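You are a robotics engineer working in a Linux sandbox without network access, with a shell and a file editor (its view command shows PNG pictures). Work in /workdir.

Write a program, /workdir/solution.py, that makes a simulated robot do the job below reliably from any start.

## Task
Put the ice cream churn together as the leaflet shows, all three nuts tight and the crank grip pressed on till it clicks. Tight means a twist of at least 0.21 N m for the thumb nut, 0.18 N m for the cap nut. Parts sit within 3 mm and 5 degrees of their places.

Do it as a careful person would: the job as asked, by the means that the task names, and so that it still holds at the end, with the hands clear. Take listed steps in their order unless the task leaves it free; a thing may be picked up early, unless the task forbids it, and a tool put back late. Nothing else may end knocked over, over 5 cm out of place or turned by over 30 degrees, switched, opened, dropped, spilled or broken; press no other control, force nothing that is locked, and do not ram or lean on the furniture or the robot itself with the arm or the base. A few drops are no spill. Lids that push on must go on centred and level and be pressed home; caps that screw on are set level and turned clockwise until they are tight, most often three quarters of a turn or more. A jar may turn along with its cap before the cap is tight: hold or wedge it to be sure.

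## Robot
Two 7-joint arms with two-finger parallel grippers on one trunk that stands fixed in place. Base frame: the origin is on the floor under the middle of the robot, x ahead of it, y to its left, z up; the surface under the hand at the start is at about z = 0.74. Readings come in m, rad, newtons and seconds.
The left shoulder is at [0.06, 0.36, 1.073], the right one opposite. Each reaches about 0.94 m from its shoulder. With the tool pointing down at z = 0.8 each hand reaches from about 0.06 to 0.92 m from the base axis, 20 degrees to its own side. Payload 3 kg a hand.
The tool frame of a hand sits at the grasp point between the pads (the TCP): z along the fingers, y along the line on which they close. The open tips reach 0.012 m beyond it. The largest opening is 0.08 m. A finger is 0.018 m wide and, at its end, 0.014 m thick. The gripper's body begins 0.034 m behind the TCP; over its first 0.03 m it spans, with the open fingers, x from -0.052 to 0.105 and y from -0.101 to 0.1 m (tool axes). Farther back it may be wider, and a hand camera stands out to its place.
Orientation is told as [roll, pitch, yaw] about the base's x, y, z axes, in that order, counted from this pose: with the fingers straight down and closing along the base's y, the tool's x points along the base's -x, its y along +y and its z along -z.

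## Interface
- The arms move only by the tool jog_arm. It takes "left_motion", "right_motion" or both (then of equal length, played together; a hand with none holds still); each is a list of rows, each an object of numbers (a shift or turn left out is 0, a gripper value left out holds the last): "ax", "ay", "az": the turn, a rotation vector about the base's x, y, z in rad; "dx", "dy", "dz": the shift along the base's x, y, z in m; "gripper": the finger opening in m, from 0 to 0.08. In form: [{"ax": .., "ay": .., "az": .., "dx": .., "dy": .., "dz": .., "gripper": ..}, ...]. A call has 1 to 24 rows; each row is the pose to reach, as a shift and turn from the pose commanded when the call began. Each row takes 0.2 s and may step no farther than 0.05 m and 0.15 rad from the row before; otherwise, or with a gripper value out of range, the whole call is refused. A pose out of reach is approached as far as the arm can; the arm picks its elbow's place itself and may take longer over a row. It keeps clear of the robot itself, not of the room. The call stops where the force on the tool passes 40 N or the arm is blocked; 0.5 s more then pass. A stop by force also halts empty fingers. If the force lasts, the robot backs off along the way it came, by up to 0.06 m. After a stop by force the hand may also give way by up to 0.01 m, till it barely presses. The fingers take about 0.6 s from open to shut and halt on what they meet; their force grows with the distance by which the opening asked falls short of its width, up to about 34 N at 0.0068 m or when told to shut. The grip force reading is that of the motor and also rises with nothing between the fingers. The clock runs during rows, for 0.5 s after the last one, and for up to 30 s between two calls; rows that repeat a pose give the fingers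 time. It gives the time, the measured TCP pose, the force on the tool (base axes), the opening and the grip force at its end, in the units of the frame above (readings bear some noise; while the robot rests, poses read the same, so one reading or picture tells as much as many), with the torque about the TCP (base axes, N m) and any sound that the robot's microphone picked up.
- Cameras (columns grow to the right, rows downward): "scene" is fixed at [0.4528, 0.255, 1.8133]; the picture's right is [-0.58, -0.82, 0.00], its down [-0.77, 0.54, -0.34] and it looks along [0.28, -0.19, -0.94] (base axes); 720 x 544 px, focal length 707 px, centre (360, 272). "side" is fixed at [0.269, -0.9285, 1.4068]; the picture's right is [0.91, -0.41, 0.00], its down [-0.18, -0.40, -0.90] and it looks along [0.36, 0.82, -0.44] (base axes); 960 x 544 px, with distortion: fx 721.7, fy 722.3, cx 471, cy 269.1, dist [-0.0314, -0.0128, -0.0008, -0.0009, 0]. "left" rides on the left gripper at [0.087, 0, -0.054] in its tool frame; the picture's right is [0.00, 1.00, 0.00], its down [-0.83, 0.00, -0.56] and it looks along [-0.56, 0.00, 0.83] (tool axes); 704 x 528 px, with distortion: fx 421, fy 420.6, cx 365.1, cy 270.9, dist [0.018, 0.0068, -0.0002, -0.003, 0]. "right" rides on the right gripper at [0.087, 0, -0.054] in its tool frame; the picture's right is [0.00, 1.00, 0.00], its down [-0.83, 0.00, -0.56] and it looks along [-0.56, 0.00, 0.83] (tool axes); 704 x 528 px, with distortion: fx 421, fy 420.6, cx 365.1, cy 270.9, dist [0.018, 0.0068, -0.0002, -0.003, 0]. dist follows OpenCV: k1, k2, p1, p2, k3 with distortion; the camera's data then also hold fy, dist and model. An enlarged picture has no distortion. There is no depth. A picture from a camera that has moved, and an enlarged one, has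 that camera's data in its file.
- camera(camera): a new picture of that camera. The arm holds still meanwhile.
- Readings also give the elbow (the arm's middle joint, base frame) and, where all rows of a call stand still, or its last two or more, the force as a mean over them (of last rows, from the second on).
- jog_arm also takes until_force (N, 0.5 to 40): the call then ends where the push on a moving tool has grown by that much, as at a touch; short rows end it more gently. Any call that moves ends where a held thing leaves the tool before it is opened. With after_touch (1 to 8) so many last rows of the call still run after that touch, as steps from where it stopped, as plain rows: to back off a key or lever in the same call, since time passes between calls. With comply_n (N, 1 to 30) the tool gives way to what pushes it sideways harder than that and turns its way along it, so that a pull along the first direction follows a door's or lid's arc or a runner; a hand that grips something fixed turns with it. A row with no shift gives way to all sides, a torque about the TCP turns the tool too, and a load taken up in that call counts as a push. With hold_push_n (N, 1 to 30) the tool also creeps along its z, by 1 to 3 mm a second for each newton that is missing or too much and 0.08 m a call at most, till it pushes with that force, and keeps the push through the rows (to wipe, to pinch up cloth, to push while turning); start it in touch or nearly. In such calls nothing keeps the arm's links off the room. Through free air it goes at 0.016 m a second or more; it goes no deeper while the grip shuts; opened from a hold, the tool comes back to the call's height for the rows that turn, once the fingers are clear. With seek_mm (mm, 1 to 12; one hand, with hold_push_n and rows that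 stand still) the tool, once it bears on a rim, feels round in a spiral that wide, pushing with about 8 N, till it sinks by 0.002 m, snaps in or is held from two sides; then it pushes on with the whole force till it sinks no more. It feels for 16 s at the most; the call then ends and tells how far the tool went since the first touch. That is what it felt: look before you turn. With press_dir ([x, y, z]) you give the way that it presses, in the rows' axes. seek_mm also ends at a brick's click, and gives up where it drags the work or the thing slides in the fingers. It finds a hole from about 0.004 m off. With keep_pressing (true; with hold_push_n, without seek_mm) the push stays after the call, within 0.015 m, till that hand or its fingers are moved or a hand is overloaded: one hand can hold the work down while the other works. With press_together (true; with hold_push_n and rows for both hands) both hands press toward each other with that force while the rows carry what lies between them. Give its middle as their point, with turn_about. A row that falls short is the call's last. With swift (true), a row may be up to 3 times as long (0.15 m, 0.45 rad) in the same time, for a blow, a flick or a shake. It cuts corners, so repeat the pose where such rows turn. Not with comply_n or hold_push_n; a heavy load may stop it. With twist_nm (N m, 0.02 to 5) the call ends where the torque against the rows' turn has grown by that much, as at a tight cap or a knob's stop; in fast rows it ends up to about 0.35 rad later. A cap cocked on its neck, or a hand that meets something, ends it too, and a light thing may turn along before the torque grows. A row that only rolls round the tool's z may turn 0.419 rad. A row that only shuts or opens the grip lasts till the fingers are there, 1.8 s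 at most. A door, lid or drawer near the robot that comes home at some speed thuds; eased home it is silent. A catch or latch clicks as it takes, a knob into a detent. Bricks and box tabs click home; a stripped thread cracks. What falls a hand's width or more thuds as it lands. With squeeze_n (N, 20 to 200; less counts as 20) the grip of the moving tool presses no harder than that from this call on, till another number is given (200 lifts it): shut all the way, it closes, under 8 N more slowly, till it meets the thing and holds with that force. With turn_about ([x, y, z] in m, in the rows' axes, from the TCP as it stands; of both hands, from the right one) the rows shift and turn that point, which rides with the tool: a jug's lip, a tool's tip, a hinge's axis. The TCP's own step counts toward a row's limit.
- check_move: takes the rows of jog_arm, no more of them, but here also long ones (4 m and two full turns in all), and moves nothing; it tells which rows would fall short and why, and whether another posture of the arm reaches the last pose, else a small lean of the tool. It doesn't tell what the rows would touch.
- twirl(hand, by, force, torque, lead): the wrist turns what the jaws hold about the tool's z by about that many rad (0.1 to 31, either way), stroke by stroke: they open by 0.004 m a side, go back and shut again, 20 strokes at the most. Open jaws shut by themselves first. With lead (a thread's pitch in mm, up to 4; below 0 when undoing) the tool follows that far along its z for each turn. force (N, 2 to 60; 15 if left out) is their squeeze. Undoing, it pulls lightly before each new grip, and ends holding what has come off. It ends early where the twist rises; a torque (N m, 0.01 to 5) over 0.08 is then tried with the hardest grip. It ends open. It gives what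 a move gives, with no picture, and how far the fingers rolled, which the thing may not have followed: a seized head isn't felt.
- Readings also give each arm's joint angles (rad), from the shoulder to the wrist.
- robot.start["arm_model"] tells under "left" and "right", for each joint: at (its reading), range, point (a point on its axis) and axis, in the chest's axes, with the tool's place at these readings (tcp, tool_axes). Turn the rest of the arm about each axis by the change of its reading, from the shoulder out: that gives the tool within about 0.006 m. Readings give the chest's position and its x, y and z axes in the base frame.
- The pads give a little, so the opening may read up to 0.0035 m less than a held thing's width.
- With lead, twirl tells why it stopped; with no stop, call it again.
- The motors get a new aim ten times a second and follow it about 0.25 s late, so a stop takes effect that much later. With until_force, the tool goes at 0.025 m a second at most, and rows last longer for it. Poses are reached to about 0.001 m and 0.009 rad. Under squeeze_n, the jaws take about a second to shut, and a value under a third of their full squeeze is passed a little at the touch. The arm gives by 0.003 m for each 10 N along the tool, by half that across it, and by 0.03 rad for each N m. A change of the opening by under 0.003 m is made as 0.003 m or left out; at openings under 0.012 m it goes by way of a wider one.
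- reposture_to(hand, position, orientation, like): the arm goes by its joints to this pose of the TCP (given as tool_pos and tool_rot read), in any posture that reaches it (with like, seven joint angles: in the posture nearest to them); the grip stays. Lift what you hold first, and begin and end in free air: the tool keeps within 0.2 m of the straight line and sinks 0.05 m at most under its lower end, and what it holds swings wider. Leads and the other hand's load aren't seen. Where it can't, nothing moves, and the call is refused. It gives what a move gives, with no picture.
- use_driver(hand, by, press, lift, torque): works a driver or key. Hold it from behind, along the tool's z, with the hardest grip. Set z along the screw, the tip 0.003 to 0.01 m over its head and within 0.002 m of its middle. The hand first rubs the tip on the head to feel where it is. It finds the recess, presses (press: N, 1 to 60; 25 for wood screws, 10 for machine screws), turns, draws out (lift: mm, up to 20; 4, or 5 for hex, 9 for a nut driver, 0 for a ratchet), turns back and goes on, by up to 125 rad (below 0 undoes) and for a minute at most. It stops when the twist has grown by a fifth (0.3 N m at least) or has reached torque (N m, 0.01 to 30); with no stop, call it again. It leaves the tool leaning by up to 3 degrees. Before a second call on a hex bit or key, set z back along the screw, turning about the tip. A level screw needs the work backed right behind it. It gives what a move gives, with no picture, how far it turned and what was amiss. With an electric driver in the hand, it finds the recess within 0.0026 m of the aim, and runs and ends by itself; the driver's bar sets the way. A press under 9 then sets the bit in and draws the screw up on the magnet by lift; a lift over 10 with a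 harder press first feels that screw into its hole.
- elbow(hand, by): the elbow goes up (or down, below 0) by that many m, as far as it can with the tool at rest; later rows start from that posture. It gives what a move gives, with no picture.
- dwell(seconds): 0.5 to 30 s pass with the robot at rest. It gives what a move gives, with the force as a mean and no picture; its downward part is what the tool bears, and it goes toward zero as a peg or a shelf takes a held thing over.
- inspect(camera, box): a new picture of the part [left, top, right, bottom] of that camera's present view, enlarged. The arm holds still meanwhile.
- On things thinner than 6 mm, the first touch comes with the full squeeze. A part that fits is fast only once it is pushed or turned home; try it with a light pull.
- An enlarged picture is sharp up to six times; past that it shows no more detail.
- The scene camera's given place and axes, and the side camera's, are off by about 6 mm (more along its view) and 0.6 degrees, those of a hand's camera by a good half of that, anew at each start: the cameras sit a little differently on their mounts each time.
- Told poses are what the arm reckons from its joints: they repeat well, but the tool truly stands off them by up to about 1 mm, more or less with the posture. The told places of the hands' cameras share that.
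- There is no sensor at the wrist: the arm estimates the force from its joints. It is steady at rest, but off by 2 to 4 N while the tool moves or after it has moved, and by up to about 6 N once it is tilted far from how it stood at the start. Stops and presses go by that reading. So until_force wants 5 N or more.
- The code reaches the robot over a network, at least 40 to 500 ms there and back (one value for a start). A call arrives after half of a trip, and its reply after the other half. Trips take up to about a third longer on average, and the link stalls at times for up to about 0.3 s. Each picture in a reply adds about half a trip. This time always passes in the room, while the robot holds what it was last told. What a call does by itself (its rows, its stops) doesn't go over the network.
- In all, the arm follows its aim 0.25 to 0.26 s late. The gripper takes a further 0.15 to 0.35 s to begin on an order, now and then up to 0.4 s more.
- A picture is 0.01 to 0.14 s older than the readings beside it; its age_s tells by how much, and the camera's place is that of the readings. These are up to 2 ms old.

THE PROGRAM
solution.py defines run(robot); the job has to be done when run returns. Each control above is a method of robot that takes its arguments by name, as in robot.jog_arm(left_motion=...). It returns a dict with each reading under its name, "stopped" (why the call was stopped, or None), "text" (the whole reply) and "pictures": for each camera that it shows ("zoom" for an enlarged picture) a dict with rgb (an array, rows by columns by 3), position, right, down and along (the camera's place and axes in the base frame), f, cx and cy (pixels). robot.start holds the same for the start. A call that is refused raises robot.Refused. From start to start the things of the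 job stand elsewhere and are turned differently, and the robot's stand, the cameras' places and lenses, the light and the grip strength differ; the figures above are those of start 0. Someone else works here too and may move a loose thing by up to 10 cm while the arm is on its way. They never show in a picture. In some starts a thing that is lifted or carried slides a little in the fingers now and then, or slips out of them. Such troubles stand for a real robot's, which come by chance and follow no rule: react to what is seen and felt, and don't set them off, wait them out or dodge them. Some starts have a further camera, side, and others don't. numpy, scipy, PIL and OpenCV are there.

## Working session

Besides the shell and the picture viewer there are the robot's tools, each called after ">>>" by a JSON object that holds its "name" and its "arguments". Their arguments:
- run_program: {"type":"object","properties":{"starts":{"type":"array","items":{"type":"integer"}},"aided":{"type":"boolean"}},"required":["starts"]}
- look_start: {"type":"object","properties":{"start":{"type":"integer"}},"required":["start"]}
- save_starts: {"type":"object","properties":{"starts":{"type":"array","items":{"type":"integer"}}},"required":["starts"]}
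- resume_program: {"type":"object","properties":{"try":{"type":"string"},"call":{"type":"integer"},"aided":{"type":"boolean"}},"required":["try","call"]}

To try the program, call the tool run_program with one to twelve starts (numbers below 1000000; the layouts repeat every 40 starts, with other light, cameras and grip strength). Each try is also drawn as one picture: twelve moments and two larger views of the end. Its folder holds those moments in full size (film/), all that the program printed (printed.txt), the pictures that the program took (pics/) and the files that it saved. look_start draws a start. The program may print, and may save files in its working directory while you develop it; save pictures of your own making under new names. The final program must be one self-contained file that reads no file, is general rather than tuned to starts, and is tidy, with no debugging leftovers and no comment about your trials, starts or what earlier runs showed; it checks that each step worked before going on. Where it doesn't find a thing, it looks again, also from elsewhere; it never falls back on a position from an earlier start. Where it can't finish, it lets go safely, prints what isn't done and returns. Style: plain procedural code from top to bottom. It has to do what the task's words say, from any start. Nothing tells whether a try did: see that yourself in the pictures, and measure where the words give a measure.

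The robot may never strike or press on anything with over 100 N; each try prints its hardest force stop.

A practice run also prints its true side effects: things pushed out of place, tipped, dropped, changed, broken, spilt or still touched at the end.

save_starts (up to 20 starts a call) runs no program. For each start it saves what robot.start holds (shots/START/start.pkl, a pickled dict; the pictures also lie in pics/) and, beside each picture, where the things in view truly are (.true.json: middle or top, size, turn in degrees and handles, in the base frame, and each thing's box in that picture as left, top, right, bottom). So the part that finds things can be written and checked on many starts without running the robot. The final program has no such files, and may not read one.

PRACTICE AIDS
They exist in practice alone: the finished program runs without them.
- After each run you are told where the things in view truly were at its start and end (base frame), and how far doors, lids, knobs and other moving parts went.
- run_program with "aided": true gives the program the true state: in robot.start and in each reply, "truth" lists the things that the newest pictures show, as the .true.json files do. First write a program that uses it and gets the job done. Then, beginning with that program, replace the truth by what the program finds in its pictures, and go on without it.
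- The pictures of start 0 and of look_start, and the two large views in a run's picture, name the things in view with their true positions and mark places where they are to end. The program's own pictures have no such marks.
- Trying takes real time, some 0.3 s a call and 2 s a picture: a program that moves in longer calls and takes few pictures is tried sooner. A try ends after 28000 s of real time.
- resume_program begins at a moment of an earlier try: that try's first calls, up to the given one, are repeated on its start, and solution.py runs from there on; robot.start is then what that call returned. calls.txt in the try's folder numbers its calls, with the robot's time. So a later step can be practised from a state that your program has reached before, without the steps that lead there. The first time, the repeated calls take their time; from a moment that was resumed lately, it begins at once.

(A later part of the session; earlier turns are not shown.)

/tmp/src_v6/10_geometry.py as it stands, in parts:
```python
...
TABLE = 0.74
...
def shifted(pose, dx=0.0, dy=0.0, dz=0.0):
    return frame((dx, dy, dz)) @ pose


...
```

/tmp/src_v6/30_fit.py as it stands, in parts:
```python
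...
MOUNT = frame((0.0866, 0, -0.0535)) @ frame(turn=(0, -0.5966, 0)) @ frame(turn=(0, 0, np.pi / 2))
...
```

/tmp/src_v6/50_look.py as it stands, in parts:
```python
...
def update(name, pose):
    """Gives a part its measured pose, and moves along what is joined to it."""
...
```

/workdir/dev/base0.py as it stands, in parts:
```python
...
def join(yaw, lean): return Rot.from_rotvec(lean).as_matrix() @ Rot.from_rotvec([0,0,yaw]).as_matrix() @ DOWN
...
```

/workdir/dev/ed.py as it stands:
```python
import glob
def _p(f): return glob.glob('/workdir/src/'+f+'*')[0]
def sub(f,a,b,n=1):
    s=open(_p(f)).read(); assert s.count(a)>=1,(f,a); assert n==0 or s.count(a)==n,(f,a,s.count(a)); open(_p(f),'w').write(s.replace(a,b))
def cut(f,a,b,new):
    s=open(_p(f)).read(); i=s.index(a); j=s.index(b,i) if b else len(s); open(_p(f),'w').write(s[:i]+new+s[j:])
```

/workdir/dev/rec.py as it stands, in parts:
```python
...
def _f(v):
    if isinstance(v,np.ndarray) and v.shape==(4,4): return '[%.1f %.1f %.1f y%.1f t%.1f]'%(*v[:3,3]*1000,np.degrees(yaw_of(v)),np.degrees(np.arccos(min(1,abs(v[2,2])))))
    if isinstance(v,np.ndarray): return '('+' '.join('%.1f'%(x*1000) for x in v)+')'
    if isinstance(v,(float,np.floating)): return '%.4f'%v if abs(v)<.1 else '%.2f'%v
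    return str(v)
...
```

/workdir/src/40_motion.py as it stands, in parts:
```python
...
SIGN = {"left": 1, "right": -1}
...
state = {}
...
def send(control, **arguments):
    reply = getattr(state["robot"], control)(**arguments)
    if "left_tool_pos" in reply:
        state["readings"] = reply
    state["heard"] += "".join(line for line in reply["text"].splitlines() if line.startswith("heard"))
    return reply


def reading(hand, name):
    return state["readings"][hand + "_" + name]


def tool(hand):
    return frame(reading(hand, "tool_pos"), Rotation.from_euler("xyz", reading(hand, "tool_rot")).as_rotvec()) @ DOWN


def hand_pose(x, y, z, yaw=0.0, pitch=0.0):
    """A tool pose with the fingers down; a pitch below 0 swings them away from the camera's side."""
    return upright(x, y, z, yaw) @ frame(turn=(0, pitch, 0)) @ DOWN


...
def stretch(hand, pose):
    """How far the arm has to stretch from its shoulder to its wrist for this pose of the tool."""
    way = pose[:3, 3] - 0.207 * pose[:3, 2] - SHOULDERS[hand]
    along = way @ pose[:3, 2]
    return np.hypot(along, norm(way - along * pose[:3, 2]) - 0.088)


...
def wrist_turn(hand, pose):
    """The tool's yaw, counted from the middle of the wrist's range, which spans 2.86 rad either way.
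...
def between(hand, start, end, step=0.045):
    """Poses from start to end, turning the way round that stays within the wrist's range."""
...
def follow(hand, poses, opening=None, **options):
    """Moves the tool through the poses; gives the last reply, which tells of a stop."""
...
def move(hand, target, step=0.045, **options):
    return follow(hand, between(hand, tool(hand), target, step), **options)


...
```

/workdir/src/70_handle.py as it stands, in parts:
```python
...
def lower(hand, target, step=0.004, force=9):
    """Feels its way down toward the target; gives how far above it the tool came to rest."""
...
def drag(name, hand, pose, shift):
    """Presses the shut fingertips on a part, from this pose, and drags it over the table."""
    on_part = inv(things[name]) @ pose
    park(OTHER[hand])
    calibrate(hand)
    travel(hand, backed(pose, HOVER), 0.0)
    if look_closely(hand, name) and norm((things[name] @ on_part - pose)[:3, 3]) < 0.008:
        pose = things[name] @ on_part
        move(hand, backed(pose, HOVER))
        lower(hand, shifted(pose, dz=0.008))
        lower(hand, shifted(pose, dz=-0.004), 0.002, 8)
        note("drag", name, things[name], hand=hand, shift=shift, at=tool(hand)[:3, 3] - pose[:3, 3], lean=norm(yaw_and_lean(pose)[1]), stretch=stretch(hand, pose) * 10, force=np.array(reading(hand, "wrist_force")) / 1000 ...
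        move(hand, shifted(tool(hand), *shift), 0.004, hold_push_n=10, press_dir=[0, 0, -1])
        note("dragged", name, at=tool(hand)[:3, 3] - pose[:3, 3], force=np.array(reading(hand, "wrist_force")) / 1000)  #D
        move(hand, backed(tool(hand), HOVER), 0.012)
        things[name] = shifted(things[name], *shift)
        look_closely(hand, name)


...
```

```bash
cd /workdir; grep -h 'EVENT' runs/0[2-5]*/printed.txt | grep -v truth | wc -l; for d in runs/027* runs/044* runs/052* runs/026* runs/024*; do grep -H 'EVENT' $d/printed.txt | cut -c6-230; done; grep -H slipped runs/055*/printed.txt
```

```text
98
027_start41/printed.txt:  EVENT the first nut slipped out of the fingers left [628.1 -117.5 897.0 y101.4 t0.5] right [470.0 -420.4 1030.2 y180.0 t0.0] tub [784.9 152.8 740.0 y-96.2 t0.0]
027_start41/printed.txt:  EVENT truth first nut [0.63, -0.115, 0.747] yaw -109.0 tilt 0 [0.74, 0.755]
027_start41/printed.txt:  EVENT truth first nut [0.681, -0.15, 0.747] yaw -93.0 tilt 0 [0.74, 0.755]
027_start41/printed.txt:  EVENT the cap nut slipped out of the fingers left [733.5 27.6 949.8 y110.8 t0.3] right [470.4 -419.4 1030.2 y-179.9 t0.4] tub [784.9 152.0 740.0 y-98.4 t0.0]
027_start41/printed.txt:  EVENT truth cap nut [0.769, -0.046, 0.75] yaw -33.0 tilt 0 [0.74, 0.761]
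027_start44/printed.txt:  EVENT the grip slipped out of the fingers left [679.7 -100.5 825.0 y-180.0 t0.4] right [470.3 -419.8 1030.0 y179.8 t0.1] tub [780.5 226.1 740.0 y-85.8 t0.0]
027_start44/printed.txt:  EVENT truth grip [0.674, -0.082, 0.752] yaw -156.0 tilt 87 [0.735, 0.769]
027_start48/printed.txt:  EVENT the canister slipped out of the fingers left [679.1 229.2 1039.8 y155.7 t0.2] right [470.0 -420.1 1030.1 y180.0 t0.0] tub [767.1 130.0 740.0 y-86.9 t0.0]
027_start48/printed.txt:  EVENT truth canister [0.613, 0.403, 0.785] yaw -147.0 tilt 90 [0.722, 0.848]
027_start49/printed.txt:  EVENT the first nut slipped out of the fingers left [660.1 -119.9 810.5 y68.9 t0.2] right [469.8 -419.8 1030.0 y179.9 t0.4] tub [759.3 184.5 740.0 y-69.7 t0.0]
027_start49/printed.txt:  EVENT truth first nut [0.596, -0.017, 0.747] yaw -89.0 tilt 0 [0.74, 0.755]
027_start49/printed.txt:  EVENT truth first nut [0.619, -0.1, 0.774] yaw -108.0 tilt 107 [0.754, 0.795]
027_start49/printed.txt:  EVENT the second nut slipped out of the fingers left [596.3 -17.0 799.0 y121.3 t0.2] right [470.0 -419.8 1030.1 y179.9 t0.0] tub [759.9 184.1 740.0 y-70.0 t0.0]
027_start49/printed.txt:  EVENT truth second nut [0.605, -0.015, 0.747] yaw -90.0 tilt 0 [0.74, 0.755]
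027_start49/printed.txt:  EVENT truth second nut [0.792, 0.093, 0.895] yaw -42.0 tilt 0 [0.888, 0.903]
027_start50/printed.txt:  EVENT the lid slipped out of the fingers left [698.3 292.0 959.5 y145.4 t0.5] right [469.3 -420.5 1030.6 y180.0 t0.0] tub [766.2 135.8 740.0 y-95.5 t0.0]
027_start50/printed.txt:  EVENT truth lid [0.685, 0.321, 0.753] yaw -99.0 tilt 0 [0.74, 0.765]
027_start50/printed.txt:  EVENT the bridge slipped out of the fingers left [642.9 -20.1 941.4 y172.7 t0.2] right [469.5 -420.2 1030.5 y180.0 t0.0] tub [766.1 136.1 740.0 y-95.3 t0.0]
027_start50/printed.txt:  EVENT truth bridge [0.702, -0.027, 0.746] yaw -9.0 tilt 0 [0.74, 0.752]
027_start50/printed.txt:  EVENT the second nut slipped out of the fingers left [639.7 -141.2 819.2 y94.9 t0.1] right [471.1 -419.5 1030.6 y180.0 t0.2] tub [766.5 135.5 740.0 y-97.4 t0.0]
027_start50/printed.txt:  EVENT truth second nut [0.754, 0.04, 0.895] yaw -173.0 tilt 0 [0.888, 0.903]
027_start50/printed.txt:  EVENT truth second nut [0.619, -0.139, 0.774] yaw 41.0 tilt 107 [0.753, 0.795]
027_start50/printed.txt:  EVENT the second nut slipped out of the fingers left [614.0 -138.1 907.9 y111.9 t0.4] right [470.2 -419.7 1029.8 y179.9 t0.2] tub [766.4 135.7 740.0 y-97.4 t0.0]
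027_start50/printed.txt:  EVENT truth second nut [0.754, 0.04, 0.895] yaw -173.0 tilt 0 [0.888, 0.903]
027_start50/printed.txt:  EVENT truth second nut [0.614, -0.14, 0.747] yaw 89.0 tilt 0 [0.74, 0.755]
027_start50/printed.txt:  EVENT the grip slipped out of the fingers left [680.7 -100.0 963.1 y-179.9 t0.4] right [470.1 -419.8 1029.2 y179.8 t0.3] tub [764.7 134.7 740.0 y-97.6 t0.0]
027_start50/printed.txt:  EVENT truth grip [0.731, -0.13, 0.752] yaw 149.0 tilt 87 [0.735, 0.769]
027_start51/printed.txt:  EVENT the second nut slipped out of the fingers left [619.6 -159.9 946.1 y143.6 t0.3] right [470.5 -419.1 1029.8 y180.0 t0.3] tub [762.6 135.4 740.0 y-92.1 t0.0]
027_start51/printed.txt:  EVENT truth second nut [0.758, 0.039, 0.895] yaw -116.0 tilt 0 [0.888, 0.903]
027_start51/printed.txt:  EVENT truth second nut [0.622, -0.16, 0.747] yaw -57.0 tilt 0 [0.74, 0.755]
044_start52/printed.txt:  EVENT the bridge slipped out of the fingers left [665.9 -49.9 877.4 y178.5 t0.3] right [470.7 -419.9 1030.6 y-179.8 t0.3] tub [736.5 160.0 740.0 y-86.9 t0.0]
044_start52/printed.txt:  EVENT truth bridge [0.678, -0.049, 0.746] yaw 0.0 tilt 0 [0.74, 0.752]
044_start52/printed.txt:  EVENT the second nut slipped out of the fingers left [470.5 419.6 1030.3 y179.9 t0.1] right [635.9 -195.3 805.7 y-164.0 t8.9] tub [736.0 160.0 740.0 y-87.5 t0.0]
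044_start52/printed.txt:  EVENT truth second nut [0.739, 0.064, 0.895] yaw -178.0 tilt 0 [0.888, 0.903]
044_start52/printed.txt:  EVENT truth second nut [0.637, -0.195, 0.747] yaw -71.0 tilt 0 [0.74, 0.755]
044_start52/printed.txt:  EVENT the crank slipped out of the fingers left [662.0 -100.9 965.3 y-34.7 t0.2] right [470.6 -419.8 1030.0 y-180.0 t0.3] tub [735.0 160.0 740.0 y-87.7 t0.0]
044_start52/printed.txt:  EVENT truth crank [0.659, -0.11, 0.759] yaw 159.0 tilt 0 [0.74, 0.777]
044_start52/printed.txt:  EVENT the cap nut slipped out of the fingers left [680.3 -99.7 948.5 y133.6 t0.1] right [470.4 -419.9 1030.3 y-179.9 t0.1] tub [734.8 160.1 740.0 y-87.9 t0.0]
044_start52/printed.txt:  EVENT truth cap nut [0.697, -0.094, 0.75] yaw -43.0 tilt 180 [0.74, 0.761]
044_start52/printed.txt:  EVENT the grip slipped out of the fingers left [640.0 -140.4 915.9 y-179.8 t0.2] right [470.2 -419.5 1030.9 y-180.0 t0.5] tub [735.6 154.1 740.0 y-91.0 t0.0]
044_start52/printed.txt:  EVENT truth grip [0.627, -0.182, 0.752] yaw -6.0 tilt 87 [0.733, 0.771]
044_start55/printed.txt:  EVENT the bridge slipped out of the fingers left [627.7 0.2 795.9 y169.8 t0.3] right [469.6 -419.8 1030.7 y180.0 t0.0] tub [731.2 181.1 740.0 y-82.0 t0.0]
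044_start55/printed.txt:  EVENT truth bridge [0.677, -0.008, 0.746] yaw -10.0 tilt 0 [0.74, 0.752]
044_start58/printed.txt:  EVENT the lid slipped out of the fingers left [706.4 516.1 940.6 y150.1 t0.2] right [471.0 -419.9 1029.8 y180.0 t0.0] tub [760.9 140.5 740.0 y-83.2 t0.0]
044_start58/printed.txt:  EVENT truth lid [0.707, 0.516, 0.753] yaw -110.0 tilt 0 [0.74, 0.765]
052_start92/printed.txt:  EVENT the bridge slipped out of the fingers left [667.9 -51.7 806.9 y178.1 t0.1] right [469.5 -420.3 1030.4 y180.0 t0.0] tub [735.9 159.4 740.0 y-87.2 t0.0]
052_start92/printed.txt:  EVENT truth bridge [0.678, -0.048, 0.746] yaw -1.0 tilt 0 [0.74, 0.752]
052_start92/printed.txt:  EVENT the second nut slipped out of the fingers left [601.9 -181.4 945.2 y134.5 t0.4] right [470.2 -419.1 1029.5 y-179.8 t0.3] tub [736.0 157.3 740.0 y-89.2 t0.0]
052_start92/printed.txt:  EVENT truth second nut [0.739, 0.062, 0.895] yaw -166.0 tilt 0 [0.888, 0.903]
052_start92/printed.txt:  EVENT truth second nut [0.642, -0.129, 0.747] yaw -55.0 tilt 0 [0.74, 0.755]
052_start92/printed.txt:  EVENT the second nut slipped out of the fingers left [642.2 -129.5 806.7 y154.6 t0.1] right [470.3 -419.7 1030.1 y-179.9 t0.1] tub [736.1 157.3 740.0 y-89.2 t0.0]
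052_start92/printed.txt:  EVENT truth second nut [0.739, 0.062, 0.895] yaw -166.0 tilt 0 [0.888, 0.903]
052_start92/printed.txt:  EVENT truth second nut [0.634, -0.138, 0.747] yaw -58.0 tilt 0 [0.74, 0.755]
052_start92/printed.txt:  EVENT the grip slipped out of the fingers left [671.6 61.5 1015.9 y136.9 t0.3] right [470.6 -419.7 1030.3 y-179.9 t0.3] tub [735.5 157.4 740.0 y-88.8 t0.0]
052_start92/printed.txt:  EVENT truth grip [0.489, 0.116, 0.012] yaw -24.0 tilt 86 [-0.005, 0.029]
052_start95/printed.txt:  EVENT the lid slipped out of the fingers left [702.4 334.1 957.6 y160.2 t0.5] right [470.4 -419.3 1029.7 y-180.0 t0.1] tub [732.3 176.8 740.0 y-81.1 t0.0]
052_start95/printed.txt:  EVENT truth lid [0.706, 0.333, 0.753] yaw -93.0 tilt 0 [0.74, 0.765]
052_start95/printed.txt:  EVENT the first nut slipped out of the fingers left [584.5 -109.5 902.2 y93.6 t0.2] right [470.1 -419.5 1029.6 y180.0 t0.2] tub [732.3 177.2 740.0 y-81.6 t0.0]
052_start95/printed.txt:  EVENT truth first nut [0.585, -0.109, 0.747] yaw -116.0 tilt 0 [0.74, 0.755]
052_start95/printed.txt:  EVENT truth first nut [0.61, -0.181, 0.747] yaw -82.0 tilt 0 [0.74, 0.755]
052_start96/printed.txt:  EVENT the crank slipped out of the fingers left [681.3 -78.3 810.1 y84.6 t0.3] right [470.1 -419.8 1030.9 y-179.6 t0.2] tub [763.6 143.9 740.0 y-84.7 t0.0]
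052_start96/printed.txt:  EVENT truth crank [0.675, -0.094, 0.759] yaw -106.0 tilt 0 [0.74, 0.777]
052_start97/printed.txt:  EVENT the lid slipped out of the fingers left [698.4 481.2 812.8 y-180.0 t0.4] right [469.5 -420.6 1029.2 y180.0 t0.0] tub [751.4 141.0 740.0 y-89.8 t0.0]
052_start97/printed.txt:  EVENT truth lid [0.698, 0.482, 0.753] yaw -103.0 tilt 0 [0.74, 0.765]
052_start97/printed.txt:  EVENT the first nut slipped out of the fingers left [713.1 -6.6 938.2 y106.7 t0.3] right [469.7 -420.5 1028.7 y180.0 t0.0] tub [751.2 141.9 740.0 y-89.6 t0.0]
052_start97/printed.txt:  EVENT truth first nut [0.691, -0.036, 0.747] yaw -114.0 tilt 0 [0.74, 0.755]
052_start97/printed.txt:  EVENT truth first nut [0.618, -0.197, 0.747] yaw -107.0 tilt 0 [0.74, 0.755]
052_start97/printed.txt:  EVENT the first nut slipped out of the fingers left [691.0 -35.4 800.6 y-143.8 t0.1] right [470.2 -419.8 1029.4 y180.0 t0.0] tub [751.1 142.0 740.0 y-89.7 t0.0]
052_start97/printed.txt:  EVENT truth first nut [0.691, -0.035, 0.747] yaw -114.0 tilt 0 [0.74, 0.755]
052_start97/printed.txt:  EVENT truth first nut [0.618, -0.197, 0.747] yaw -107.0 tilt 0 [0.74, 0.755]
052_start97/printed.txt:  EVENT the grip slipped out of the fingers left [469.7 419.2 1030.0 y-179.9 t0.2] right [640.1 -139.9 825.2 y-179.8 t0.3] tub [750.0 140.9 740.0 y-92.9 t0.0]
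052_start97/printed.txt:  EVENT truth grip [0.668, -0.125, 0.752] yaw 0.0 tilt 87 [0.733, 0.771]
052_start97/printed.txt:  EVENT the grip slipped out of the fingers left [469.9 419.6 1030.8 y179.6 t0.2] right [756.6 -97.3 905.5 y171.2 t0.2] tub [750.0 140.9 740.0 y-92.0 t0.0]
052_start97/printed.txt:  EVENT truth grip [0.737, -0.163, 0.752] yaw -31.0 tilt 87 [0.735, 0.769]
026_start12/printed.txt:  EVENT the first nut slipped out of the fingers left [591.4 -93.1 950.3 y177.5 t0.2] right [469.8 -420.0 1030.3 y180.0 t0.1] tub [735.5 160.6 740.0 y-87.3 t0.0]
026_start12/printed.txt:  EVENT truth first nut [0.562, -0.097, 0.754] yaw -102.0 tilt 90 [0.736, 0.772]
026_start12/printed.txt:  EVENT truth first nut [0.636, -0.196, 0.747] yaw -74.0 tilt 0 [0.74, 0.755]
026_start12/printed.txt:  EVENT the second nut slipped out of the fingers left [470.4 419.7 1030.2 y179.7 t0.2] right [636.7 -195.8 949.2 y-165.1 t0.1] tub [735.2 160.7 740.0 y-87.3 t0.0]
026_start12/printed.txt:  EVENT truth second nut [0.741, 0.064, 0.901] yaw -41.0 tilt 0 [0.894, 0.909]
026_start12/printed.txt:  EVENT truth second nut [0.627, -0.189, 0.747] yaw -79.0 tilt 0 [0.74, 0.755]
026_start12/printed.txt:  EVENT the crank slipped out of the fingers left [469.9 419.6 1029.9 y-179.9 t0.2] right [797.5 -204.6 949.7 y-63.4 t0.3] tub [735.1 161.2 740.0 y-86.5 t0.0]
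026_start12/printed.txt:  EVENT truth crank [0.801, -0.108, 0.759] yaw -90.0 tilt 0 [0.74, 0.777]
026_start12/printed.txt:  EVENT the cap nut slipped out of the fingers left [469.6 419.7 1029.7 y180.0 t0.4] right [644.9 -140.9 950.4 y-61.9 t0.1] tub [735.1 161.4 740.0 y-86.6 t0.0]
026_start12/printed.txt:  EVENT truth cap nut [0.643, -0.138, 0.75] yaw -115.0 tilt 0 [0.74, 0.761]
026_start12/printed.txt:  EVENT the grip slipped out of the fingers left [469.7 419.7 1029.7 y-179.9 t0.2] right [699.1 -185.4 949.8 y-179.9 t0.2] tub [735.1 161.4 740.0 y-86.7 t0.0]
026_start12/printed.txt:  EVENT truth grip [0.722, -0.173, 0.752] yaw -73.0 tilt 87 [0.733, 0.771]
026_start13/printed.txt:  EVENT the first nut slipped out of the fingers left [616.0 -57.8 949.2 y139.0 t0.2] right [469.9 -420.0 1030.2 y180.0 t0.0] tub [764.8 173.4 740.0 y-87.0 t0.0]
026_start13/printed.txt:  EVENT truth first nut [0.6, -0.058, 0.75] yaw -78.0 tilt 33 [0.734, 0.767]
026_start13/printed.txt:  EVENT truth first nut [0.575, -0.055, 0.747] yaw -56.0 tilt 0 [0.74, 0.755]
026_start13/printed.txt:  EVENT the second nut slipped out of the fingers left [575.4 -55.2 949.7 y94.6 t0.2] right [469.9 -420.2 1029.8 y180.0 t0.0] tub [764.7 173.4 740.0 y-87.1 t0.0]
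026_start13/printed.txt:  EVENT truth second nut [0.77, 0.077, 0.901] yaw 33.0 tilt 0 [0.894, 0.909]
026_start13/printed.txt:  EVENT truth second nut [0.58, -0.049, 0.747] yaw -39.0 tilt 0 [0.74, 0.755]
026_start13/printed.txt:  EVENT the crank slipped out of the fingers left [470.1 420.5 1030.0 y-179.8 t0.2] right [785.9 -205.6 950.8 y-116.2 t0.2] tub [764.5 173.6 740.0 y-87.1 t0.0]
026_start13/printed.txt:  EVENT truth crank [0.782, -0.107, 0.759] yaw -106.0 tilt 0 [0.74, 0.777]
026_start13/printed.txt:  EVENT the cap nut slipped out of the fingers left [470.6 420.0 1030.0 y179.8 t0.3] right [624.7 -110.0 949.9 y-121.1 t0.4] tub [764.3 173.6 740.0 y-87.0 t0.0]
026_start13/printed.txt:  EVENT truth cap nut [0.591, -0.003, 0.754] yaw 27.0 tilt 90 [0.74, 0.767]
026_start13/printed.txt:  EVENT the grip slipped out of the fingers left [470.1 419.9 1029.7 y-179.9 t0.1] right [846.1 -170.7 909.7 y5.1 t9.2] tub [764.6 173.3 740.0 y-87.1 t0.0]
026_start13/printed.txt:  EVENT truth grip [0.813, -0.153, 0.752] yaw 27.0 tilt 87 [0.733, 0.771]
026_start16/printed.txt:  EVENT the first nut slipped out of the fingers left [608.3 -69.2 950.4 y139.7 t0.2] right [470.1 -419.7 1030.1 y-179.9 t0.0] tub [772.4 144.7 740.0 y-81.5 t0.0]
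026_start16/printed.txt:  EVENT truth first nut [0.599, -0.068, 0.747] yaw -76.0 tilt 0 [0.74, 0.755]
026_start16/printed.txt:  EVENT truth first nut [0.697, -0.226, 0.747] yaw -93.0 tilt 0 [0.74, 0.755]
026_start16/printed.txt:  EVENT the second nut slipped out of the fingers left [470.4 419.3 1030.4 y179.8 t0.2] right [698.0 -224.1 949.9 y-122.5 t0.1] tub [771.4 144.4 740.0 y-81.9 t0.0]
026_start16/printed.txt:  EVENT truth second nut [0.598, -0.061, 0.747] yaw -138.0 tilt 0 [0.74, 0.755]
026_start16/printed.txt:  EVENT truth second nut [0.699, -0.227, 0.747] yaw -94.0 tilt 0 [0.74, 0.755]
026_start16/printed.txt:  EVENT the crank slipped out of the fingers left [470.0 420.2 1030.2 y-179.7 t0.2] right [828.7 -170.4 949.7 y-3.3 t0.2] tub [771.5 144.6 740.0 y-81.1 t0.0]
026_start16/printed.txt:  EVENT truth crank [0.895, -0.1, 0.753] yaw -126.0 tilt 90 [0.736, 0.769]
026_start16/printed.txt:  EVENT the cap nut slipped out of the fingers left [470.3 420.1 1029.7 y-179.7 t0.2] right [674.9 -154.8 950.5 y167.2 t0.1] tub [771.8 144.1 740.0 y-81.9 t0.0]
026_start16/printed.txt:  EVENT truth cap nut [0.609, -0.1, 0.75] yaw 175.0 tilt 180 [0.74, 0.761]
026_start17/printed.txt:  EVENT the dasher slipped out of the fingers left [750.4 141.2 1076.1 y120.1 t0.4] right [470.3 -419.2 1030.2 y-179.9 t0.0] tub [750.1 141.0 740.0 y-89.8 t0.0]
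026_start17/printed.txt:  EVENT truth dasher [0.752, 0.156, 0.878] yaw -79.0 tilt 44 [0.796, 0.96]
026_start2/printed.txt:  EVENT the first nut slipped out of the fingers left [566.7 -133.5 949.9 y157.0 t0.2] right [469.7 -420.1 1030.2 y179.7 t0.2] tub [762.8 146.0 740.0 y-92.5 t0.0]
026_start2/printed.txt:  EVENT truth first nut [0.557, -0.13, 0.747] yaw -123.0 tilt 0 [0.74, 0.755]
026_start2/printed.txt:  EVENT truth first nut [0.687, -0.139, 0.747] yaw -87.0 tilt 0 [0.74, 0.755]
026_start2/printed.txt:  EVENT the second nut slipped out of the fingers left [470.1 419.6 1030.0 y180.0 t0.2] right [687.0 -138.2 950.7 y-177.5 t0.4] tub [762.9 145.7 740.0 y-92.6 t0.0]
026_start2/printed.txt:  EVENT truth second nut [0.76, 0.05, 0.901] yaw -87.0 tilt 0 [0.894, 0.909]
026_start2/printed.txt:  EVENT truth second nut [0.648, -0.192, 0.747] yaw 56.0 tilt 180 [0.74, 0.755]
026_start2/printed.txt:  EVENT the crank slipped out of the fingers left [469.8 420.0 1029.9 y179.9 t0.3] right [815.2 -129.1 950.6 y-142.1 t0.2] tub [762.8 145.7 740.0 y-91.4 t0.0]
026_start2/printed.txt:  EVENT truth crank [0.926, -0.179, 0.753] yaw 178.0 tilt 90 [0.736, 0.769]
026_start2/printed.txt:  EVENT the grip slipped out of the fingers left [470.3 419.8 1030.5 y179.7 t0.2] right [721.2 -222.6 949.4 y-179.7 t0.2] tub [762.7 145.8 740.0 y-91.5 t0.0]
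026_start2/printed.txt:  EVENT truth grip [0.73, -0.213, 0.752] yaw -119.0 tilt 87 [0.735, 0.769]
026_start21/printed.txt:  EVENT the lid slipped out of the fingers left [744.6 275.3 957.6 y145.1 t0.4] right [470.5 -420.1 1030.0 y-179.9 t0.1] tub [764.0 153.0 740.0 y-83.7 t0.0]
026_start21/printed.txt:  EVENT truth lid [0.821, 0.277, 0.753] yaw 157.0 tilt 0 [0.74, 0.765]
026_start3/printed.txt:  EVENT the second nut slipped out of the fingers left [469.9 420.0 1029.6 y179.9 t0.2] right [735.5 24.2 951.1 y-126.7 t0.1] tub [757.7 169.9 740.0 y-89.4 t0.0]
026_start3/printed.txt:  EVENT truth second nut [0.747, 0.004, 0.747] yaw -132.0 tilt 0 [0.74, 0.755]
026_start3/printed.txt:  EVENT truth second nut [0.628, -0.129, 0.747] yaw -124.0 tilt 0 [0.74, 0.755]
026_start3/printed.txt:  EVENT the crank slipped out of the fingers left [470.7 419.9 1030.2 y-179.8 t0.2] right [821.7 -170.1 950.2 y-160.6 t0.3] tub [757.6 170.0 740.0 y-89.3 t0.0]
026_start3/printed.txt:  EVENT truth crank [0.777, -0.134, 0.753] yaw -147.0 tilt 90 [0.736, 0.769]
026_start3/printed.txt:  EVENT the cap nut slipped out of the fingers left [470.1 420.0 1030.1 y179.9 t0.2] right [687.2 -127.2 949.5 y127.3 t0.3] tub [757.8 169.1 740.0 y-89.1 t0.0]
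026_start3/printed.txt:  EVENT truth cap nut [0.732, -0.102, 0.75] yaw -10.0 tilt 180 [0.74, 0.761]
026_start3/printed.txt:  EVENT the first nut slipped out of the fingers left [612.2 -116.0 949.5 y146.5 t0.4] right [470.2 -420.2 1030.5 y179.9 t0.2] tub [757.8 169.4 740.0 y-89.3 t0.0]
026_start3/printed.txt:  EVENT truth first nut [0.747, 0.004, 0.747] yaw -132.0 tilt 0 [0.74, 0.755]
026_start3/printed.txt:  EVENT truth first nut [-0.27, 1.245, 0.014] yaw 40.0 tilt 90 [-0.003, 0.032]
026_start7/printed.txt:  EVENT the first nut slipped out of the fingers left [599.4 -85.1 949.5 y174.2 t0.2] right [469.4 -419.7 1030.1 y-179.9 t0.2] tub [730.7 158.4 740.0 y-95.1 t0.0]
026_start7/printed.txt:  EVENT truth first nut [0.619, -0.06, 0.774] yaw -116.0 tilt 107 [0.753, 0.795]
026_start7/printed.txt:  EVENT truth first nut [0.66, -0.137, 0.747] yaw -91.0 tilt 0 [0.74, 0.755]
026_start7/printed.txt:  EVENT the second nut slipped out of the fingers left [589.5 -79.0 950.5 y178.4 t0.1] right [469.8 -420.1 1030.1 y-179.9 t0.3] tub [730.0 159.5 740.0 y-96.1 t0.0]
026_start7/printed.txt:  EVENT truth second nut [0.722, 0.063, 0.901] yaw 9.0 tilt 0 [0.894, 0.909]
026_start7/printed.txt:  EVENT truth second nut [0.537, -0.109, 0.747] yaw -44.0 tilt 180 [0.74, 0.755]
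026_start7/printed.txt:  EVENT the crank slipped out of the fingers left [469.7 419.3 1029.8 y179.9 t0.3] right [811.7 -115.2 949.7 y14.3 t0.3] tub [730.7 160.0 740.0 y-95.5 t0.0]
026_start7/printed.txt:  EVENT truth crank [0.906, -0.056, 0.759] yaw -142.0 tilt 0 [0.74, 0.777]
026_start7/printed.txt:  EVENT the cap nut slipped out of the fingers left [470.4 419.4 1029.6 y-180.0 t0.2] right [640.1 -134.3 950.4 y-130.8 t0.2] tub [729.6 159.3 740.0 y-94.8 t0.0]
026_start7/printed.txt:  EVENT truth cap nut [0.563, -0.229, 0.75] yaw -22.0 tilt 0 [0.74, 0.761]
026_start7/printed.txt:  EVENT the grip slipped out of the fingers left [470.3 420.0 1030.3 y-180.0 t0.2] right [794.0 -216.6 950.4 y-149.7 t0.3] tub [730.3 160.0 740.0 y-95.5 t0.0]
026_start7/printed.txt:  EVENT truth grip [0.848, -0.229, 0.752] yaw 148.0 tilt 87 [0.733, 0.771]
024_start1/printed.txt:  EVENT the lid slipped out of the fingers left [837.6 509.4 938.4 y-179.8 t8.5] right [469.9 -419.9 1029.8 y180.0 t0.1] tub [785.0 151.9 740.0 y-96.2 t0.0]
024_start1/printed.txt:  EVENT truth lid [0.834, 0.525, 0.753] yaw -116.0 tilt 0 [0.74, 0.765]
024_start11/printed.txt:  EVENT the first nut slipped out of the fingers left [696.5 -32.0 938.3 y120.9 t0.2] right [469.7 -420.0 1030.4 y180.0 t0.0] tub [772.3 142.5 740.0 y-92.8 t0.0]
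024_start11/printed.txt:  EVENT truth first nut [0.677, -0.055, 0.747] yaw -101.0 tilt 0 [0.74, 0.755]
024_start11/printed.txt:  EVENT truth first nut [0.641, -0.183, 0.747] yaw -106.0 tilt 0 [0.74, 0.755]
024_start11/printed.txt:  EVENT the second nut slipped out of the fingers left [469.9 419.5 1029.4 y179.9 t0.2] right [620.6 -159.6 796.2 y-156.1 t8.6] tub [772.0 142.7 740.0 y-93.0 t0.0]
024_start11/printed.txt:  EVENT truth second nut [0.768, 0.047, 0.901] yaw -92.0 tilt 0 [0.894, 0.909]
024_start11/printed.txt:  EVENT truth second nut [0.658, -0.141, 0.747] yaw -63.0 tilt 180 [0.74, 0.755]
024_start14/printed.txt:  EVENT the first nut slipped out of the fingers left [596.0 -122.9 813.5 y68.3 t0.0] right [469.2 -420.1 1030.1 y-179.9 t0.2] tub [772.4 175.8 740.0 y-78.9 t0.0]
024_start14/printed.txt:  EVENT truth first nut [0.595, -0.123, 0.747] yaw -82.0 tilt 0 [0.74, 0.755]
024_start14/printed.txt:  EVENT truth first nut [0.688, -0.146, 0.747] yaw -97.0 tilt 0 [0.74, 0.755]
024_start20/printed.txt:  EVENT the lid slipped out of the fingers left [824.3 462.1 832.9 y180.0 t0.1] right [469.5 -420.5 1030.4 y179.9 t0.0] tub [696.4 135.3 740.0 y-83.2 t0.0]
024_start20/printed.txt:  EVENT truth lid [0.827, 0.47, 0.753] yaw -121.0 tilt 0 [0.74, 0.765]
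024_start20/printed.txt:  EVENT the bridge slipped out of the fingers left [719.1 -57.9 897.6 y133.3 t0.2] right [470.0 -419.2 1030.1 y179.9 t0.3] tub [696.6 135.4 740.0 y-83.3 t0.0]
024_start20/printed.txt:  EVENT truth bridge [0.722, -0.062, 0.746] yaw 129.0 tilt 0 [0.74, 0.752]
024_start20/printed.txt:  EVENT the second nut slipped out of the fingers left [620.0 -159.8 811.1 y36.9 t0.5] right [470.0 -419.3 1030.4 y-179.7 t0.2] tub [696.7 136.5 740.0 y-83.7 t0.0]
024_start20/printed.txt:  EVENT truth second nut [0.708, 0.041, 0.901] yaw -107.0 tilt 0 [0.894, 0.909]
024_start20/printed.txt:  EVENT truth second nut [0.62, -0.16, 0.747] yaw -112.0 tilt 0 [0.74, 0.755]
024_start5/printed.txt:  EVENT the lid slipped out of the fingers left [658.2 441.2 818.0 y180.0 t0.2] right [469.7 -420.3 1030.2 y-179.9 t0.0] tub [777.3 150.3 740.0 y-93.5 t0.0]
024_start5/printed.txt:  EVENT truth lid [0.656, 0.441, 0.753] yaw -57.0 tilt 0 [0.74, 0.765]
024_start5/printed.txt:  EVENT the grip slipped out of the fingers left [659.7 -120.5 920.4 y-179.8 t0.3] right [470.4 -419.9 1031.1 y179.6 t0.2] tub [776.8 150.8 740.0 y-93.6 t0.0]
024_start5/printed.txt:  EVENT truth grip [0.586, -0.131, 0.752] yaw 169.0 tilt 87 [0.735, 0.769]
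024_start6/printed.txt:  EVENT the canister slipped out of the fingers left [624.3 285.6 1039.0 y165.1 t0.1] right [469.6 -419.8 1029.8 y180.0 t0.1] tub [715.8 145.1 740.0 y-101.2 t0.0]
024_start6/printed.txt:  EVENT truth canister [0.686, 0.431, 0.785] yaw -25.0 tilt 90 [0.725, 0.845]
runs/055_start24/printed.txt:Setback while trying to tighten the first thumb nut: the first nut slipped out of the fingers
runs/055_start24/printed.txt:Setback while trying to tighten the first thumb nut: the first nut slipped out of the fingers
runs/055_start26/printed.txt:Setback while trying to press on the lid: the lid slipped out of the fingers
runs/055_start28/printed.txt:Setback while trying to tighten the cap nut: the cap nut slipped out of the fingers
runs/055_start28/printed.txt:Setback while trying to press on the grip: the grip slipped out of the fingers
runs/055_start30/printed.txt:Setback while trying to put on the crank: the crank slipped out of the fingers
runs/055_start30/printed.txt:Setback while trying to press on the grip: the grip slipped out of the fingers
runs/055_start31/printed.txt:Setback while trying to seat the canister: the canister slipped out of the fingers
runs/055_start31/printed.txt:Setback while trying to press on the lid: the lid slipped out of the fingers
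runs/055_start31/printed.txt:Setback while trying to lay on the bridge: the bridge slipped out of the fingers
runs/055_start33/printed.txt:Setback while trying to press on the lid: the lid slipped out of the fingers
runs/055_start33/printed.txt:Setback while trying to tighten the second thumb nut: the second nut slipped out of the fingers
runs/055_start35/printed.txt:Setback while trying to lay on the bridge: the bridge slipped out of the fingers
runs/055_start35/printed.txt:Setback while trying to tighten the second thumb nut: the second nut slipped out of the fingers
runs/055_start35/printed.txt:Setback while trying to tighten the cap nut: the cap nut slipped out of the fingers
```

```bash
cd /workdir; python3 - <<'EOF'
import sys; sys.path.insert(0,'dev')
import os; os.chdir('dev')
from ed import *
sub('70','lower(hand, shifted(pose, dz=-0.004), 0.002, 8)','lower(hand, shifted(pose, dz=-0.003), 0.0012, 7)')
EOF
grep -v '^ *$' runs/055_start29/printed.txt | cut -c1-200; grep -n twirl runs/055_start29/calls.txt; tail -32 runs/055_start29/calls.txt | tr '\n' ';'; cat src/50_look.py
```

```text
The first nut is home and bears a twist of 0.41 N m.
Setback while trying to tighten the second thumb nut: the second nut does not run home
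Setback while trying to tighten the second thumb nut: the left arm did not get where it was sent (out of reach)
Setback while trying to tighten the second thumb nut: the left arm did not get where it was sent (out of reach)
Setback while trying to tighten the second thumb nut: the left arm did not get where it was sent (out of reach)
Setback while trying to tighten the second thumb nut: the left arm did not get where it was sent (out of reach)
Setback while trying to tighten the second thumb nut: the left arm did not get where it was sent (out of reach)
Setback while clearing the hands: the left arm did not get where it was sent (out of reach)
Setback while clearing the hands: the left arm did not get where it was sent (out of reach)
Not done: tighten the second thumb nut; put on the crank; tighten the cap nut; press on the grip; set the crank square
221:221 468.7 s twirl
223:223 530.7 s twirl
225:225 591.7 s twirl
227:227 663.6 s twirl
267:267 782.9 s twirl
269:269 844.9 s twirl
271:271 928.3 s twirl
273:273 1011.0 s twirl
275:275 1073.5 s twirl
277:277 1143.8 s twirl
258 709.4 s jog_arm;259 710.4 s jog_arm;260 710.6 s inspect;261 711.0 s inspect;262 711.3 s inspect;263 712.3 s jog_arm;264 714.5 s jog_arm;265 718.3 s jog_arm;266 720.0 s jog_arm;267 782.9 s twirl;268 783.7 s jog_arm;269 844.9 s twirl;270 845.7 s jog_arm;271 928.3 s twirl;272 929.1 s jog_arm;273 1011.0 s twirl;274 1011.8 s jog_arm;275 1073.5 s twirl;276 1074.3 s jog_arm;277 1143.8 s twirl;278 1144.6 s jog_arm;279 1145.5 s jog_arm;280 1146.7 s jog_arm;281 1147.8 s jog_arm;282 1148.6 s jog_arm;283 1149.8 s jog_arm;284 1151.1 s jog_arm;285 1151.9 s jog_arm;286 1152.8 s jog_arm;287 1153.6 s jog_arm;288 1154.4 s jog_arm;289 1155.7 s jog_arm;# ---------------------------------------------------------------- looking

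VIEWPOINTS = [("left", 0.58, 0.16, 1.12, 0), ("right", 0.60, -0.14, 1.06, 0), ("left", 0.58, 0.38, 1.10, 0),
              ("left", 0.72, 0.36, 1.06, -1.2), ("right", 0.72, -0.12, 1.06, 1.0), ("left", 0.54, 0.10, 1.02, 0),
              ("right", 0.74, -0.16, 1.04, 0), ("left", 0.74, 0.42, 1.06, 0)]


def look(hand, points=None):
    """A picture from a hand's camera: all of its view, or enlarged on the given points."""
    lens = state["robot"].start["pictures"][hand]
    size = np.array(lens["rgb"].shape[1::-1])
    middle, half = size / 2, size / 2
    if points is not None:
        seen = apply(inv(tool(hand) @ state["mount"][hand]), points)
        place = pixels(dict(f=lens["f"], centre=np.array([lens["cx"], lens["cy"]])), seen).clip(0, size)
        margin = 0.014 * lens["f"] / max(seen[:, 2].mean(), 0.05)
        half = size * np.clip(max((np.ptp(place, axis=0) / 2 + margin) / size), 0.1, 0.5)
        middle = np.clip((place.min(0) + place.max(0)) / 2, half, size - half)
    box = [int(edge) for edge in np.r_[middle - half, middle + half]]
    shot = send("inspect", camera=hand, box=box)["pictures"]["zoom"]
    axes = Rotation.from_matrix(np.array([shot["right"], shot["down"], shot["along"]]).T)
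    pose = frame(shot["position"], axes.as_rotvec()) @ inv(MOUNT)
    picture = dict(prepare(shot, pose @ state["mount"][hand]), tool=pose)
    for boxes, place in ((hand_boxes(reading(hand, "opening"))[:4], pose),
                         (hand_boxes(reading(OTHER[hand], "opening")), tool(OTHER[hand]))):
        picture["blockers"].append(([solid([corners]) for corners in box_corners(boxes)], place))
    if hand in state["held"]:
        name, in_hand = state["held"][hand]
        things[name] = pose @ in_hand
    return picture


def look_at(hand, name):
    return look(hand, apply(things[name], SHAPES[name]["cloud"]))


def calibrate(hand):
    """Finds, once, how the camera really sits on the hand, from the edges of the open pads."""
    for _, x, y, z, yaw in [viewpoint for viewpoint in VIEWPOINTS if viewpoint[0] == hand]:
        if state["mount"][hand] is MOUNT:
            travel(hand, hand_pose(x, y, z, yaw), 0.08)
            picture = dict(look(hand, apply(tool(hand), np.vstack(OPEN_PADS["lines"]))), camera=MOUNT, blockers=[])
            shifts = MOUNT @ offsets((0.016, 0.016, 0.032, 0, 0, 0), (0.001, 0.001, 0.002, 1, 1, 1)) @ inv(MOUNT)
            pose = shifts[search(OPEN_PADS, np.eye(4), picture, shifts, 0.001).argmax()]
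            pose, score = refine(OPEN_PADS, pose, picture, [0.004] * 3 + [0.006] * 3, pose @ MOUNT, 0.001)
            note("calibrate", hand, score)  #D
            if score > 0.5:
                state["mount"][hand] = inv(pose) @ MOUNT
    if state["mount"][hand] is MOUNT:
        raise RuntimeError("the %s camera does not show the pads" % hand)


def recognise(names, picture):
    """Enters those of the named parts that the picture shows on the table."""
    for name in names:
        fits = [find(name, picture, roll) for roll in likely_rolls(name)]
        pose, score = best_fit(fits)
        note("find", name, score, pose, all=" ".join("%.2f" % fit[1] for fit in fits))  #D
        if score > (0.52 if not state["setbacks"] else 0.37 if name == "dasher" else 0.44):
            things[name] = pose
            if name == "tub":
                things[name] = upright(*pose[:3, 3], wrap(yaw_of(pose) + np.pi / 2, np.pi) - np.pi / 2)
            if name == "dasher" and not toppled(pose) and score > 0.6 - 0.6 * ("stand" not in things):
                things["stand"] = upright(*pose[:2, 3], TABLE)


def survey(names, viewpoints=VIEWPOINTS):
    """Looks over the table, from one place after another, until the named parts are found; tells whether they are."""
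    for hand, x, y, z, yaw in viewpoints:
        missing = [name for name in names if name not in things]
        if missing and hand not in state["held"]:
            park(OTHER[hand])
            calibrate(hand)
            travel(hand, hand_pose(x, y, z, yaw), 0.08)
            picture = look(hand)
            recognise(missing, picture)
            for name in missing if state["setbacks"] else ():
                for _ in range(3):
                    if name not in things or name == "tub" or examine(name):
                        break
                    recognise([name] * (name not in things), picture)
                else:
                    things.pop(name, None)
    return all(name in things for name in names)


def examine(name):
    """Looks from close above, past what is in the way, at a supposed part; tells whether it is that part."""
    points, cloud = apply(things[name], SHAPES[name]["cloud"]), obstacles()
    hand = "left" if points[:, 1].mean() > 0 else "right"
    lens, views = state["robot"].start["pictures"][hand], []
    for yaw in (0, 1.0, -1.0):
        target = within_reach(hand, hand_pose(*points.mean(0)[:2], max(points[:, 2].max() + 0.12, 0.9), yaw))
        while clearance(target, hand_boxes(0.08), cloud) < 0.025:
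            target = within_reach(hand, shifted(target, dz=0.02))
        view = dict(lens, camera=target @ MOUNT, centre=np.array([lens["cx"], lens["cy"]]), blockers=[])
        share = edges(outline(name, things[name]), things[name], seen_past(view, name))[2]
        views.append((target, share - 0.1 * abs(yaw)))
    park(OTHER[hand])
    calibrate(hand)
    travel(hand, best_fit(views)[0], 0.08)
    return look_closely(hand, name)


def mouth_missed(pose):
    """Whether the fingers have failed at that end of the lying canister which this pose takes for its mouth."""
    mouth = apply(pose, (0, 0, 0.09))
    return toppled(pose) and any(norm(mouth - failed[:3, 3]) < 0.06 for failed in state["failed poses"])


def look_closely(hand, name):
    """Measures a part at rest and what stands round it; forgets the part if it is not there, and tells so."""
    picture, guesses, middle = look(hand), [things[name]], middle_of(name, things[name])
    if state["setbacks"] and name != "tub" and not ("tub" in things and norm(middle[:2] - things["tub"][:2, 3]) < 0.08):
        fits = [find(name, picture, roll, middle) for roll in likely_rolls(name)]
        guesses += [pose for pose, score in fits if score > 0.3]
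        guesses += [turned_about(middle_of(name, pose), np.pi) @ pose for pose in guesses if abs(pose[2, 2]) < 0.5]
    enlarged = look(hand, np.vstack([apply(guess, SHAPES[name]["cloud"]) for guess in guesses]))
    fits = [locate(name, guess, enlarged, 0.012, 0.15) for guess in guesses]
    pose, score = best_fit([(pose, score - 0.15 * (name == "canister" and mouth_missed(pose))) for pose, score in fits])
    note("close", name, score, pose, off=pose[:3, 3] - things[name][:3, 3], all=" ".join("%.2f" % fit[1] for fit in fits))  #D
    if score < (0.25 if name == "tub" else 0.44):
        del things[name]
        state["empty spots"].append(middle[:2])
        recognise([name], picture)
        return False
    update(name, pose)
    for other in [other for other in things if other in LOOKS and other not in ["tub", name] + state["seated"]]:
        if edges(SHAPES[other], things[other], seen_past(picture, other))[2] > 0.5:
            pose, score = locate(other, things[other], picture, 0.008)
            if score < 0.4 and name != "tub":
                pose, score = find(other, picture, 0)
                score -= 0.15
            note("  near", other, score, pose)  #D
            if score > 0.5:
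                update(other, pose)
    return True


def update(name, pose):
    """Gives a part its measured pose, and moves along what is joined to it."""
    joined = [name]
    if name == "tub" or name in state["seated"]:
        joined = ["tub"] + state["seated"]
    elif name == "dasher" and norm((things["stand"] - things[name])[:3, 3]) < 0.01:
        joined.append("stand")
    change = pose @ inv(things[name])
    for part in joined:
        things[part] = change @ things[part]


def measure_churn():
    """Measures from above where the churn stands now, and searches the table for it if it is gone."""
    park("right")
    for _ in range(3):
        before = things["tub"]
        travel("left", within_reach("left", hand_pose(*before[:2, 3], 1.0, yaw_of(before) + np.pi / 2)), 0.08)
        if look_closely("left", "tub"):
            return
        survey(["tub"])
        pose, things["tub"] = things.get("tub", before), before
        update("tub", pose)
    raise RuntimeError("the churn is nowhere to be seen")


def churn_in_place(hand):
    """Whether the churn still stands where it was measured."""
    name = "bridge" if "bridge" in state["seated"] else "tub"
    return locate(name, things[name], look(hand), 0.005, 0.02)[1] > 0.25


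# How far, in shift and tilt, a part that has dropped into the churn may be off its seat.
ASTRAY = {"canister": (0.028, 0.028, 0.008, 0.15, 0.15), "dasher": (0.012, 0.012, 0.004, 0.4, 0.4),
          "lid": (0.016, 0.016, 0.024, 0.4, 0.4)}


def search_churn(name, seat):
    """Looks whether a part that is missing is on its seat or close to it."""
    measure_churn()
    guess, (_, _, period, turn_step) = things["tub"] @ seat, LOOKS[name]
    spans = ASTRAY.get(name, (0.004, 0.004, 0.008, 0.1, 0.1))
    points = apply(guess, SHAPES[name]["cloud"])
    picture = seen_past(look("left", np.vstack([points + spans[:3], points - spans[:3]])), name)
    fits = [fit(SHAPES[name], guess @ upright(0, 0, 0, turn), picture, (*spans, 0), 0.003,
                spread=(0.002, 0.002, 0.002, 0.03, 0.03, 0.1))
            for turn in np.radians(np.arange(0, max(period, 1), turn_step))]
    pose, score = best_fit(fits)
    note("churn", name, score, pose)  #D
    if score > (0.68 if name == "dasher" else 0.76):
        things[name] = pose


def measure_shaft(hand, lean):
    """Measures how the dasher, which stands loosely in its socket, leans and is turned."""
    picture = seen_past(look(hand, apply(things["dasher"], SHAFT["cloud"])), "dasher")
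    pose, score = fit(SHAFT, things["dasher"], picture, (0, 0, 0, lean, lean, 0.2), 0.0007)
    note("shaft", "dasher", score, pose, off=apply(pose, (0, 0, .14)) - apply(things["dasher"], (0, 0, .14)))  #D
    if score > 0.5:
        things["dasher"] = pose
    return score > 0.5


def measure_held(hand):
    """Measures how the part sits in the fingers, where it may have slid down or swung."""
    name, in_hand = state["held"][hand]
    body = apply(tool(hand) @ in_hand, SHAPES[name]["cloud"])
    picture = seen_past(look(hand, np.vstack([body, body - (0, 0, 0.015)])), name)
    edges_shown = FULL_CANISTER if name == "canister" else SHAPES[name]
    pads = upright(*picture["tool"][:3, 3], yaw_of(picture["tool"] @ upright(0, 0, 0, np.pi / 2)) - np.pi / 2)
    spread = (0.0005, 0.0005, 0.002, 0.02, 0.02, 0.05 if name == "dasher" else 0.005)
    fits = [fit(edges_shown, things[name], picture, (0, 0, 0.002, 0, 0.04, 0), basis=pads, spread=spread)]
    for drop in np.arange(0, body[:, 2].max() - pads[2, 3] + 0.012, 0.008):
        pose, score = fit(edges_shown, shifted(things[name], dz=-drop), picture, (0, 0, 0.004, 0, 0.3, 0),
                          basis=pads, spread=spread)
        fits.append((pose, score - 0.08))
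    pose, score = best_fit(fits)
    if name == "bridge":
        by_holes, holes_score = fit(BRIDGE_HOLES, pose, picture, (0.006, 0, 0, 0, 0, 0), 0.0005,
                                    spread=(0.002, 0.0002, 0, 0, 0, 0))
        pose = by_holes if holes_score > 0.35 else pose
    change = inv(picture["tool"]) @ pose @ inv(in_hand)  #D
    note("held", name, score, pose, off=change[:3, 3], turn=turn_of(change))  #D
    if score > 0.3:
        state["held"][hand] = name, inv(picture["tool"]) @ pose
        things[name] = pose
    return score > 0.3
```

```bash
cd /workdir; cat > dev/exp_29.py <<'EOF'

def run(robot):
    state.update({"robot": robot, "readings": robot.start, "mount": {hand: MOUNT for hand in SIGN}, "back": 0.9,
                  "held": {}, "seated": [], "forked": False, "clicked": False, "heard": "",
                  "setbacks": 0, "aim": None, "failed poses": [], "empty spots": []})
    def show(tag, r=None):
        print(tag, _f(tool("left")), "q", np.round(reading("left", "joint angles"), 2), "open", reading("left", "opening"), "wt %.2f" % wrist_turn("left", tool("left")), "stretch %.3f" % stretch("left", tool("left")), flush=True)
        if r: print("   ", r["stopped"], "|", " / ".join(l for l in r["text"].splitlines() if not l.startswith(("left_", "right_", "chest", "time")))[:500])
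    send("jog_arm", left_motion=[dict(dz=0)])
    show("start")
    for i in range(6):
        r = send("twirl", hand="left", by=25, force=15, torque=0.3, lead=1)
        show("twirl %d" % i, r)
        move("left", shifted(tool("left"), dz=TABLE + .148 + 0.017 - tool("left")[2, 3]), until_force=9)
        show("moved")
    r = move("left", shifted(tool("left"), dz=0.05), 0.012); show("rise", r)
    r = follow("left", between("left", tool("left"), hand_pose(0.47, 0.42, 1.03))); show("park", r)
    print(" " * 1500)
EOF
dev/mk dev/exp_29.py
```

```text
2003 solution.py
```

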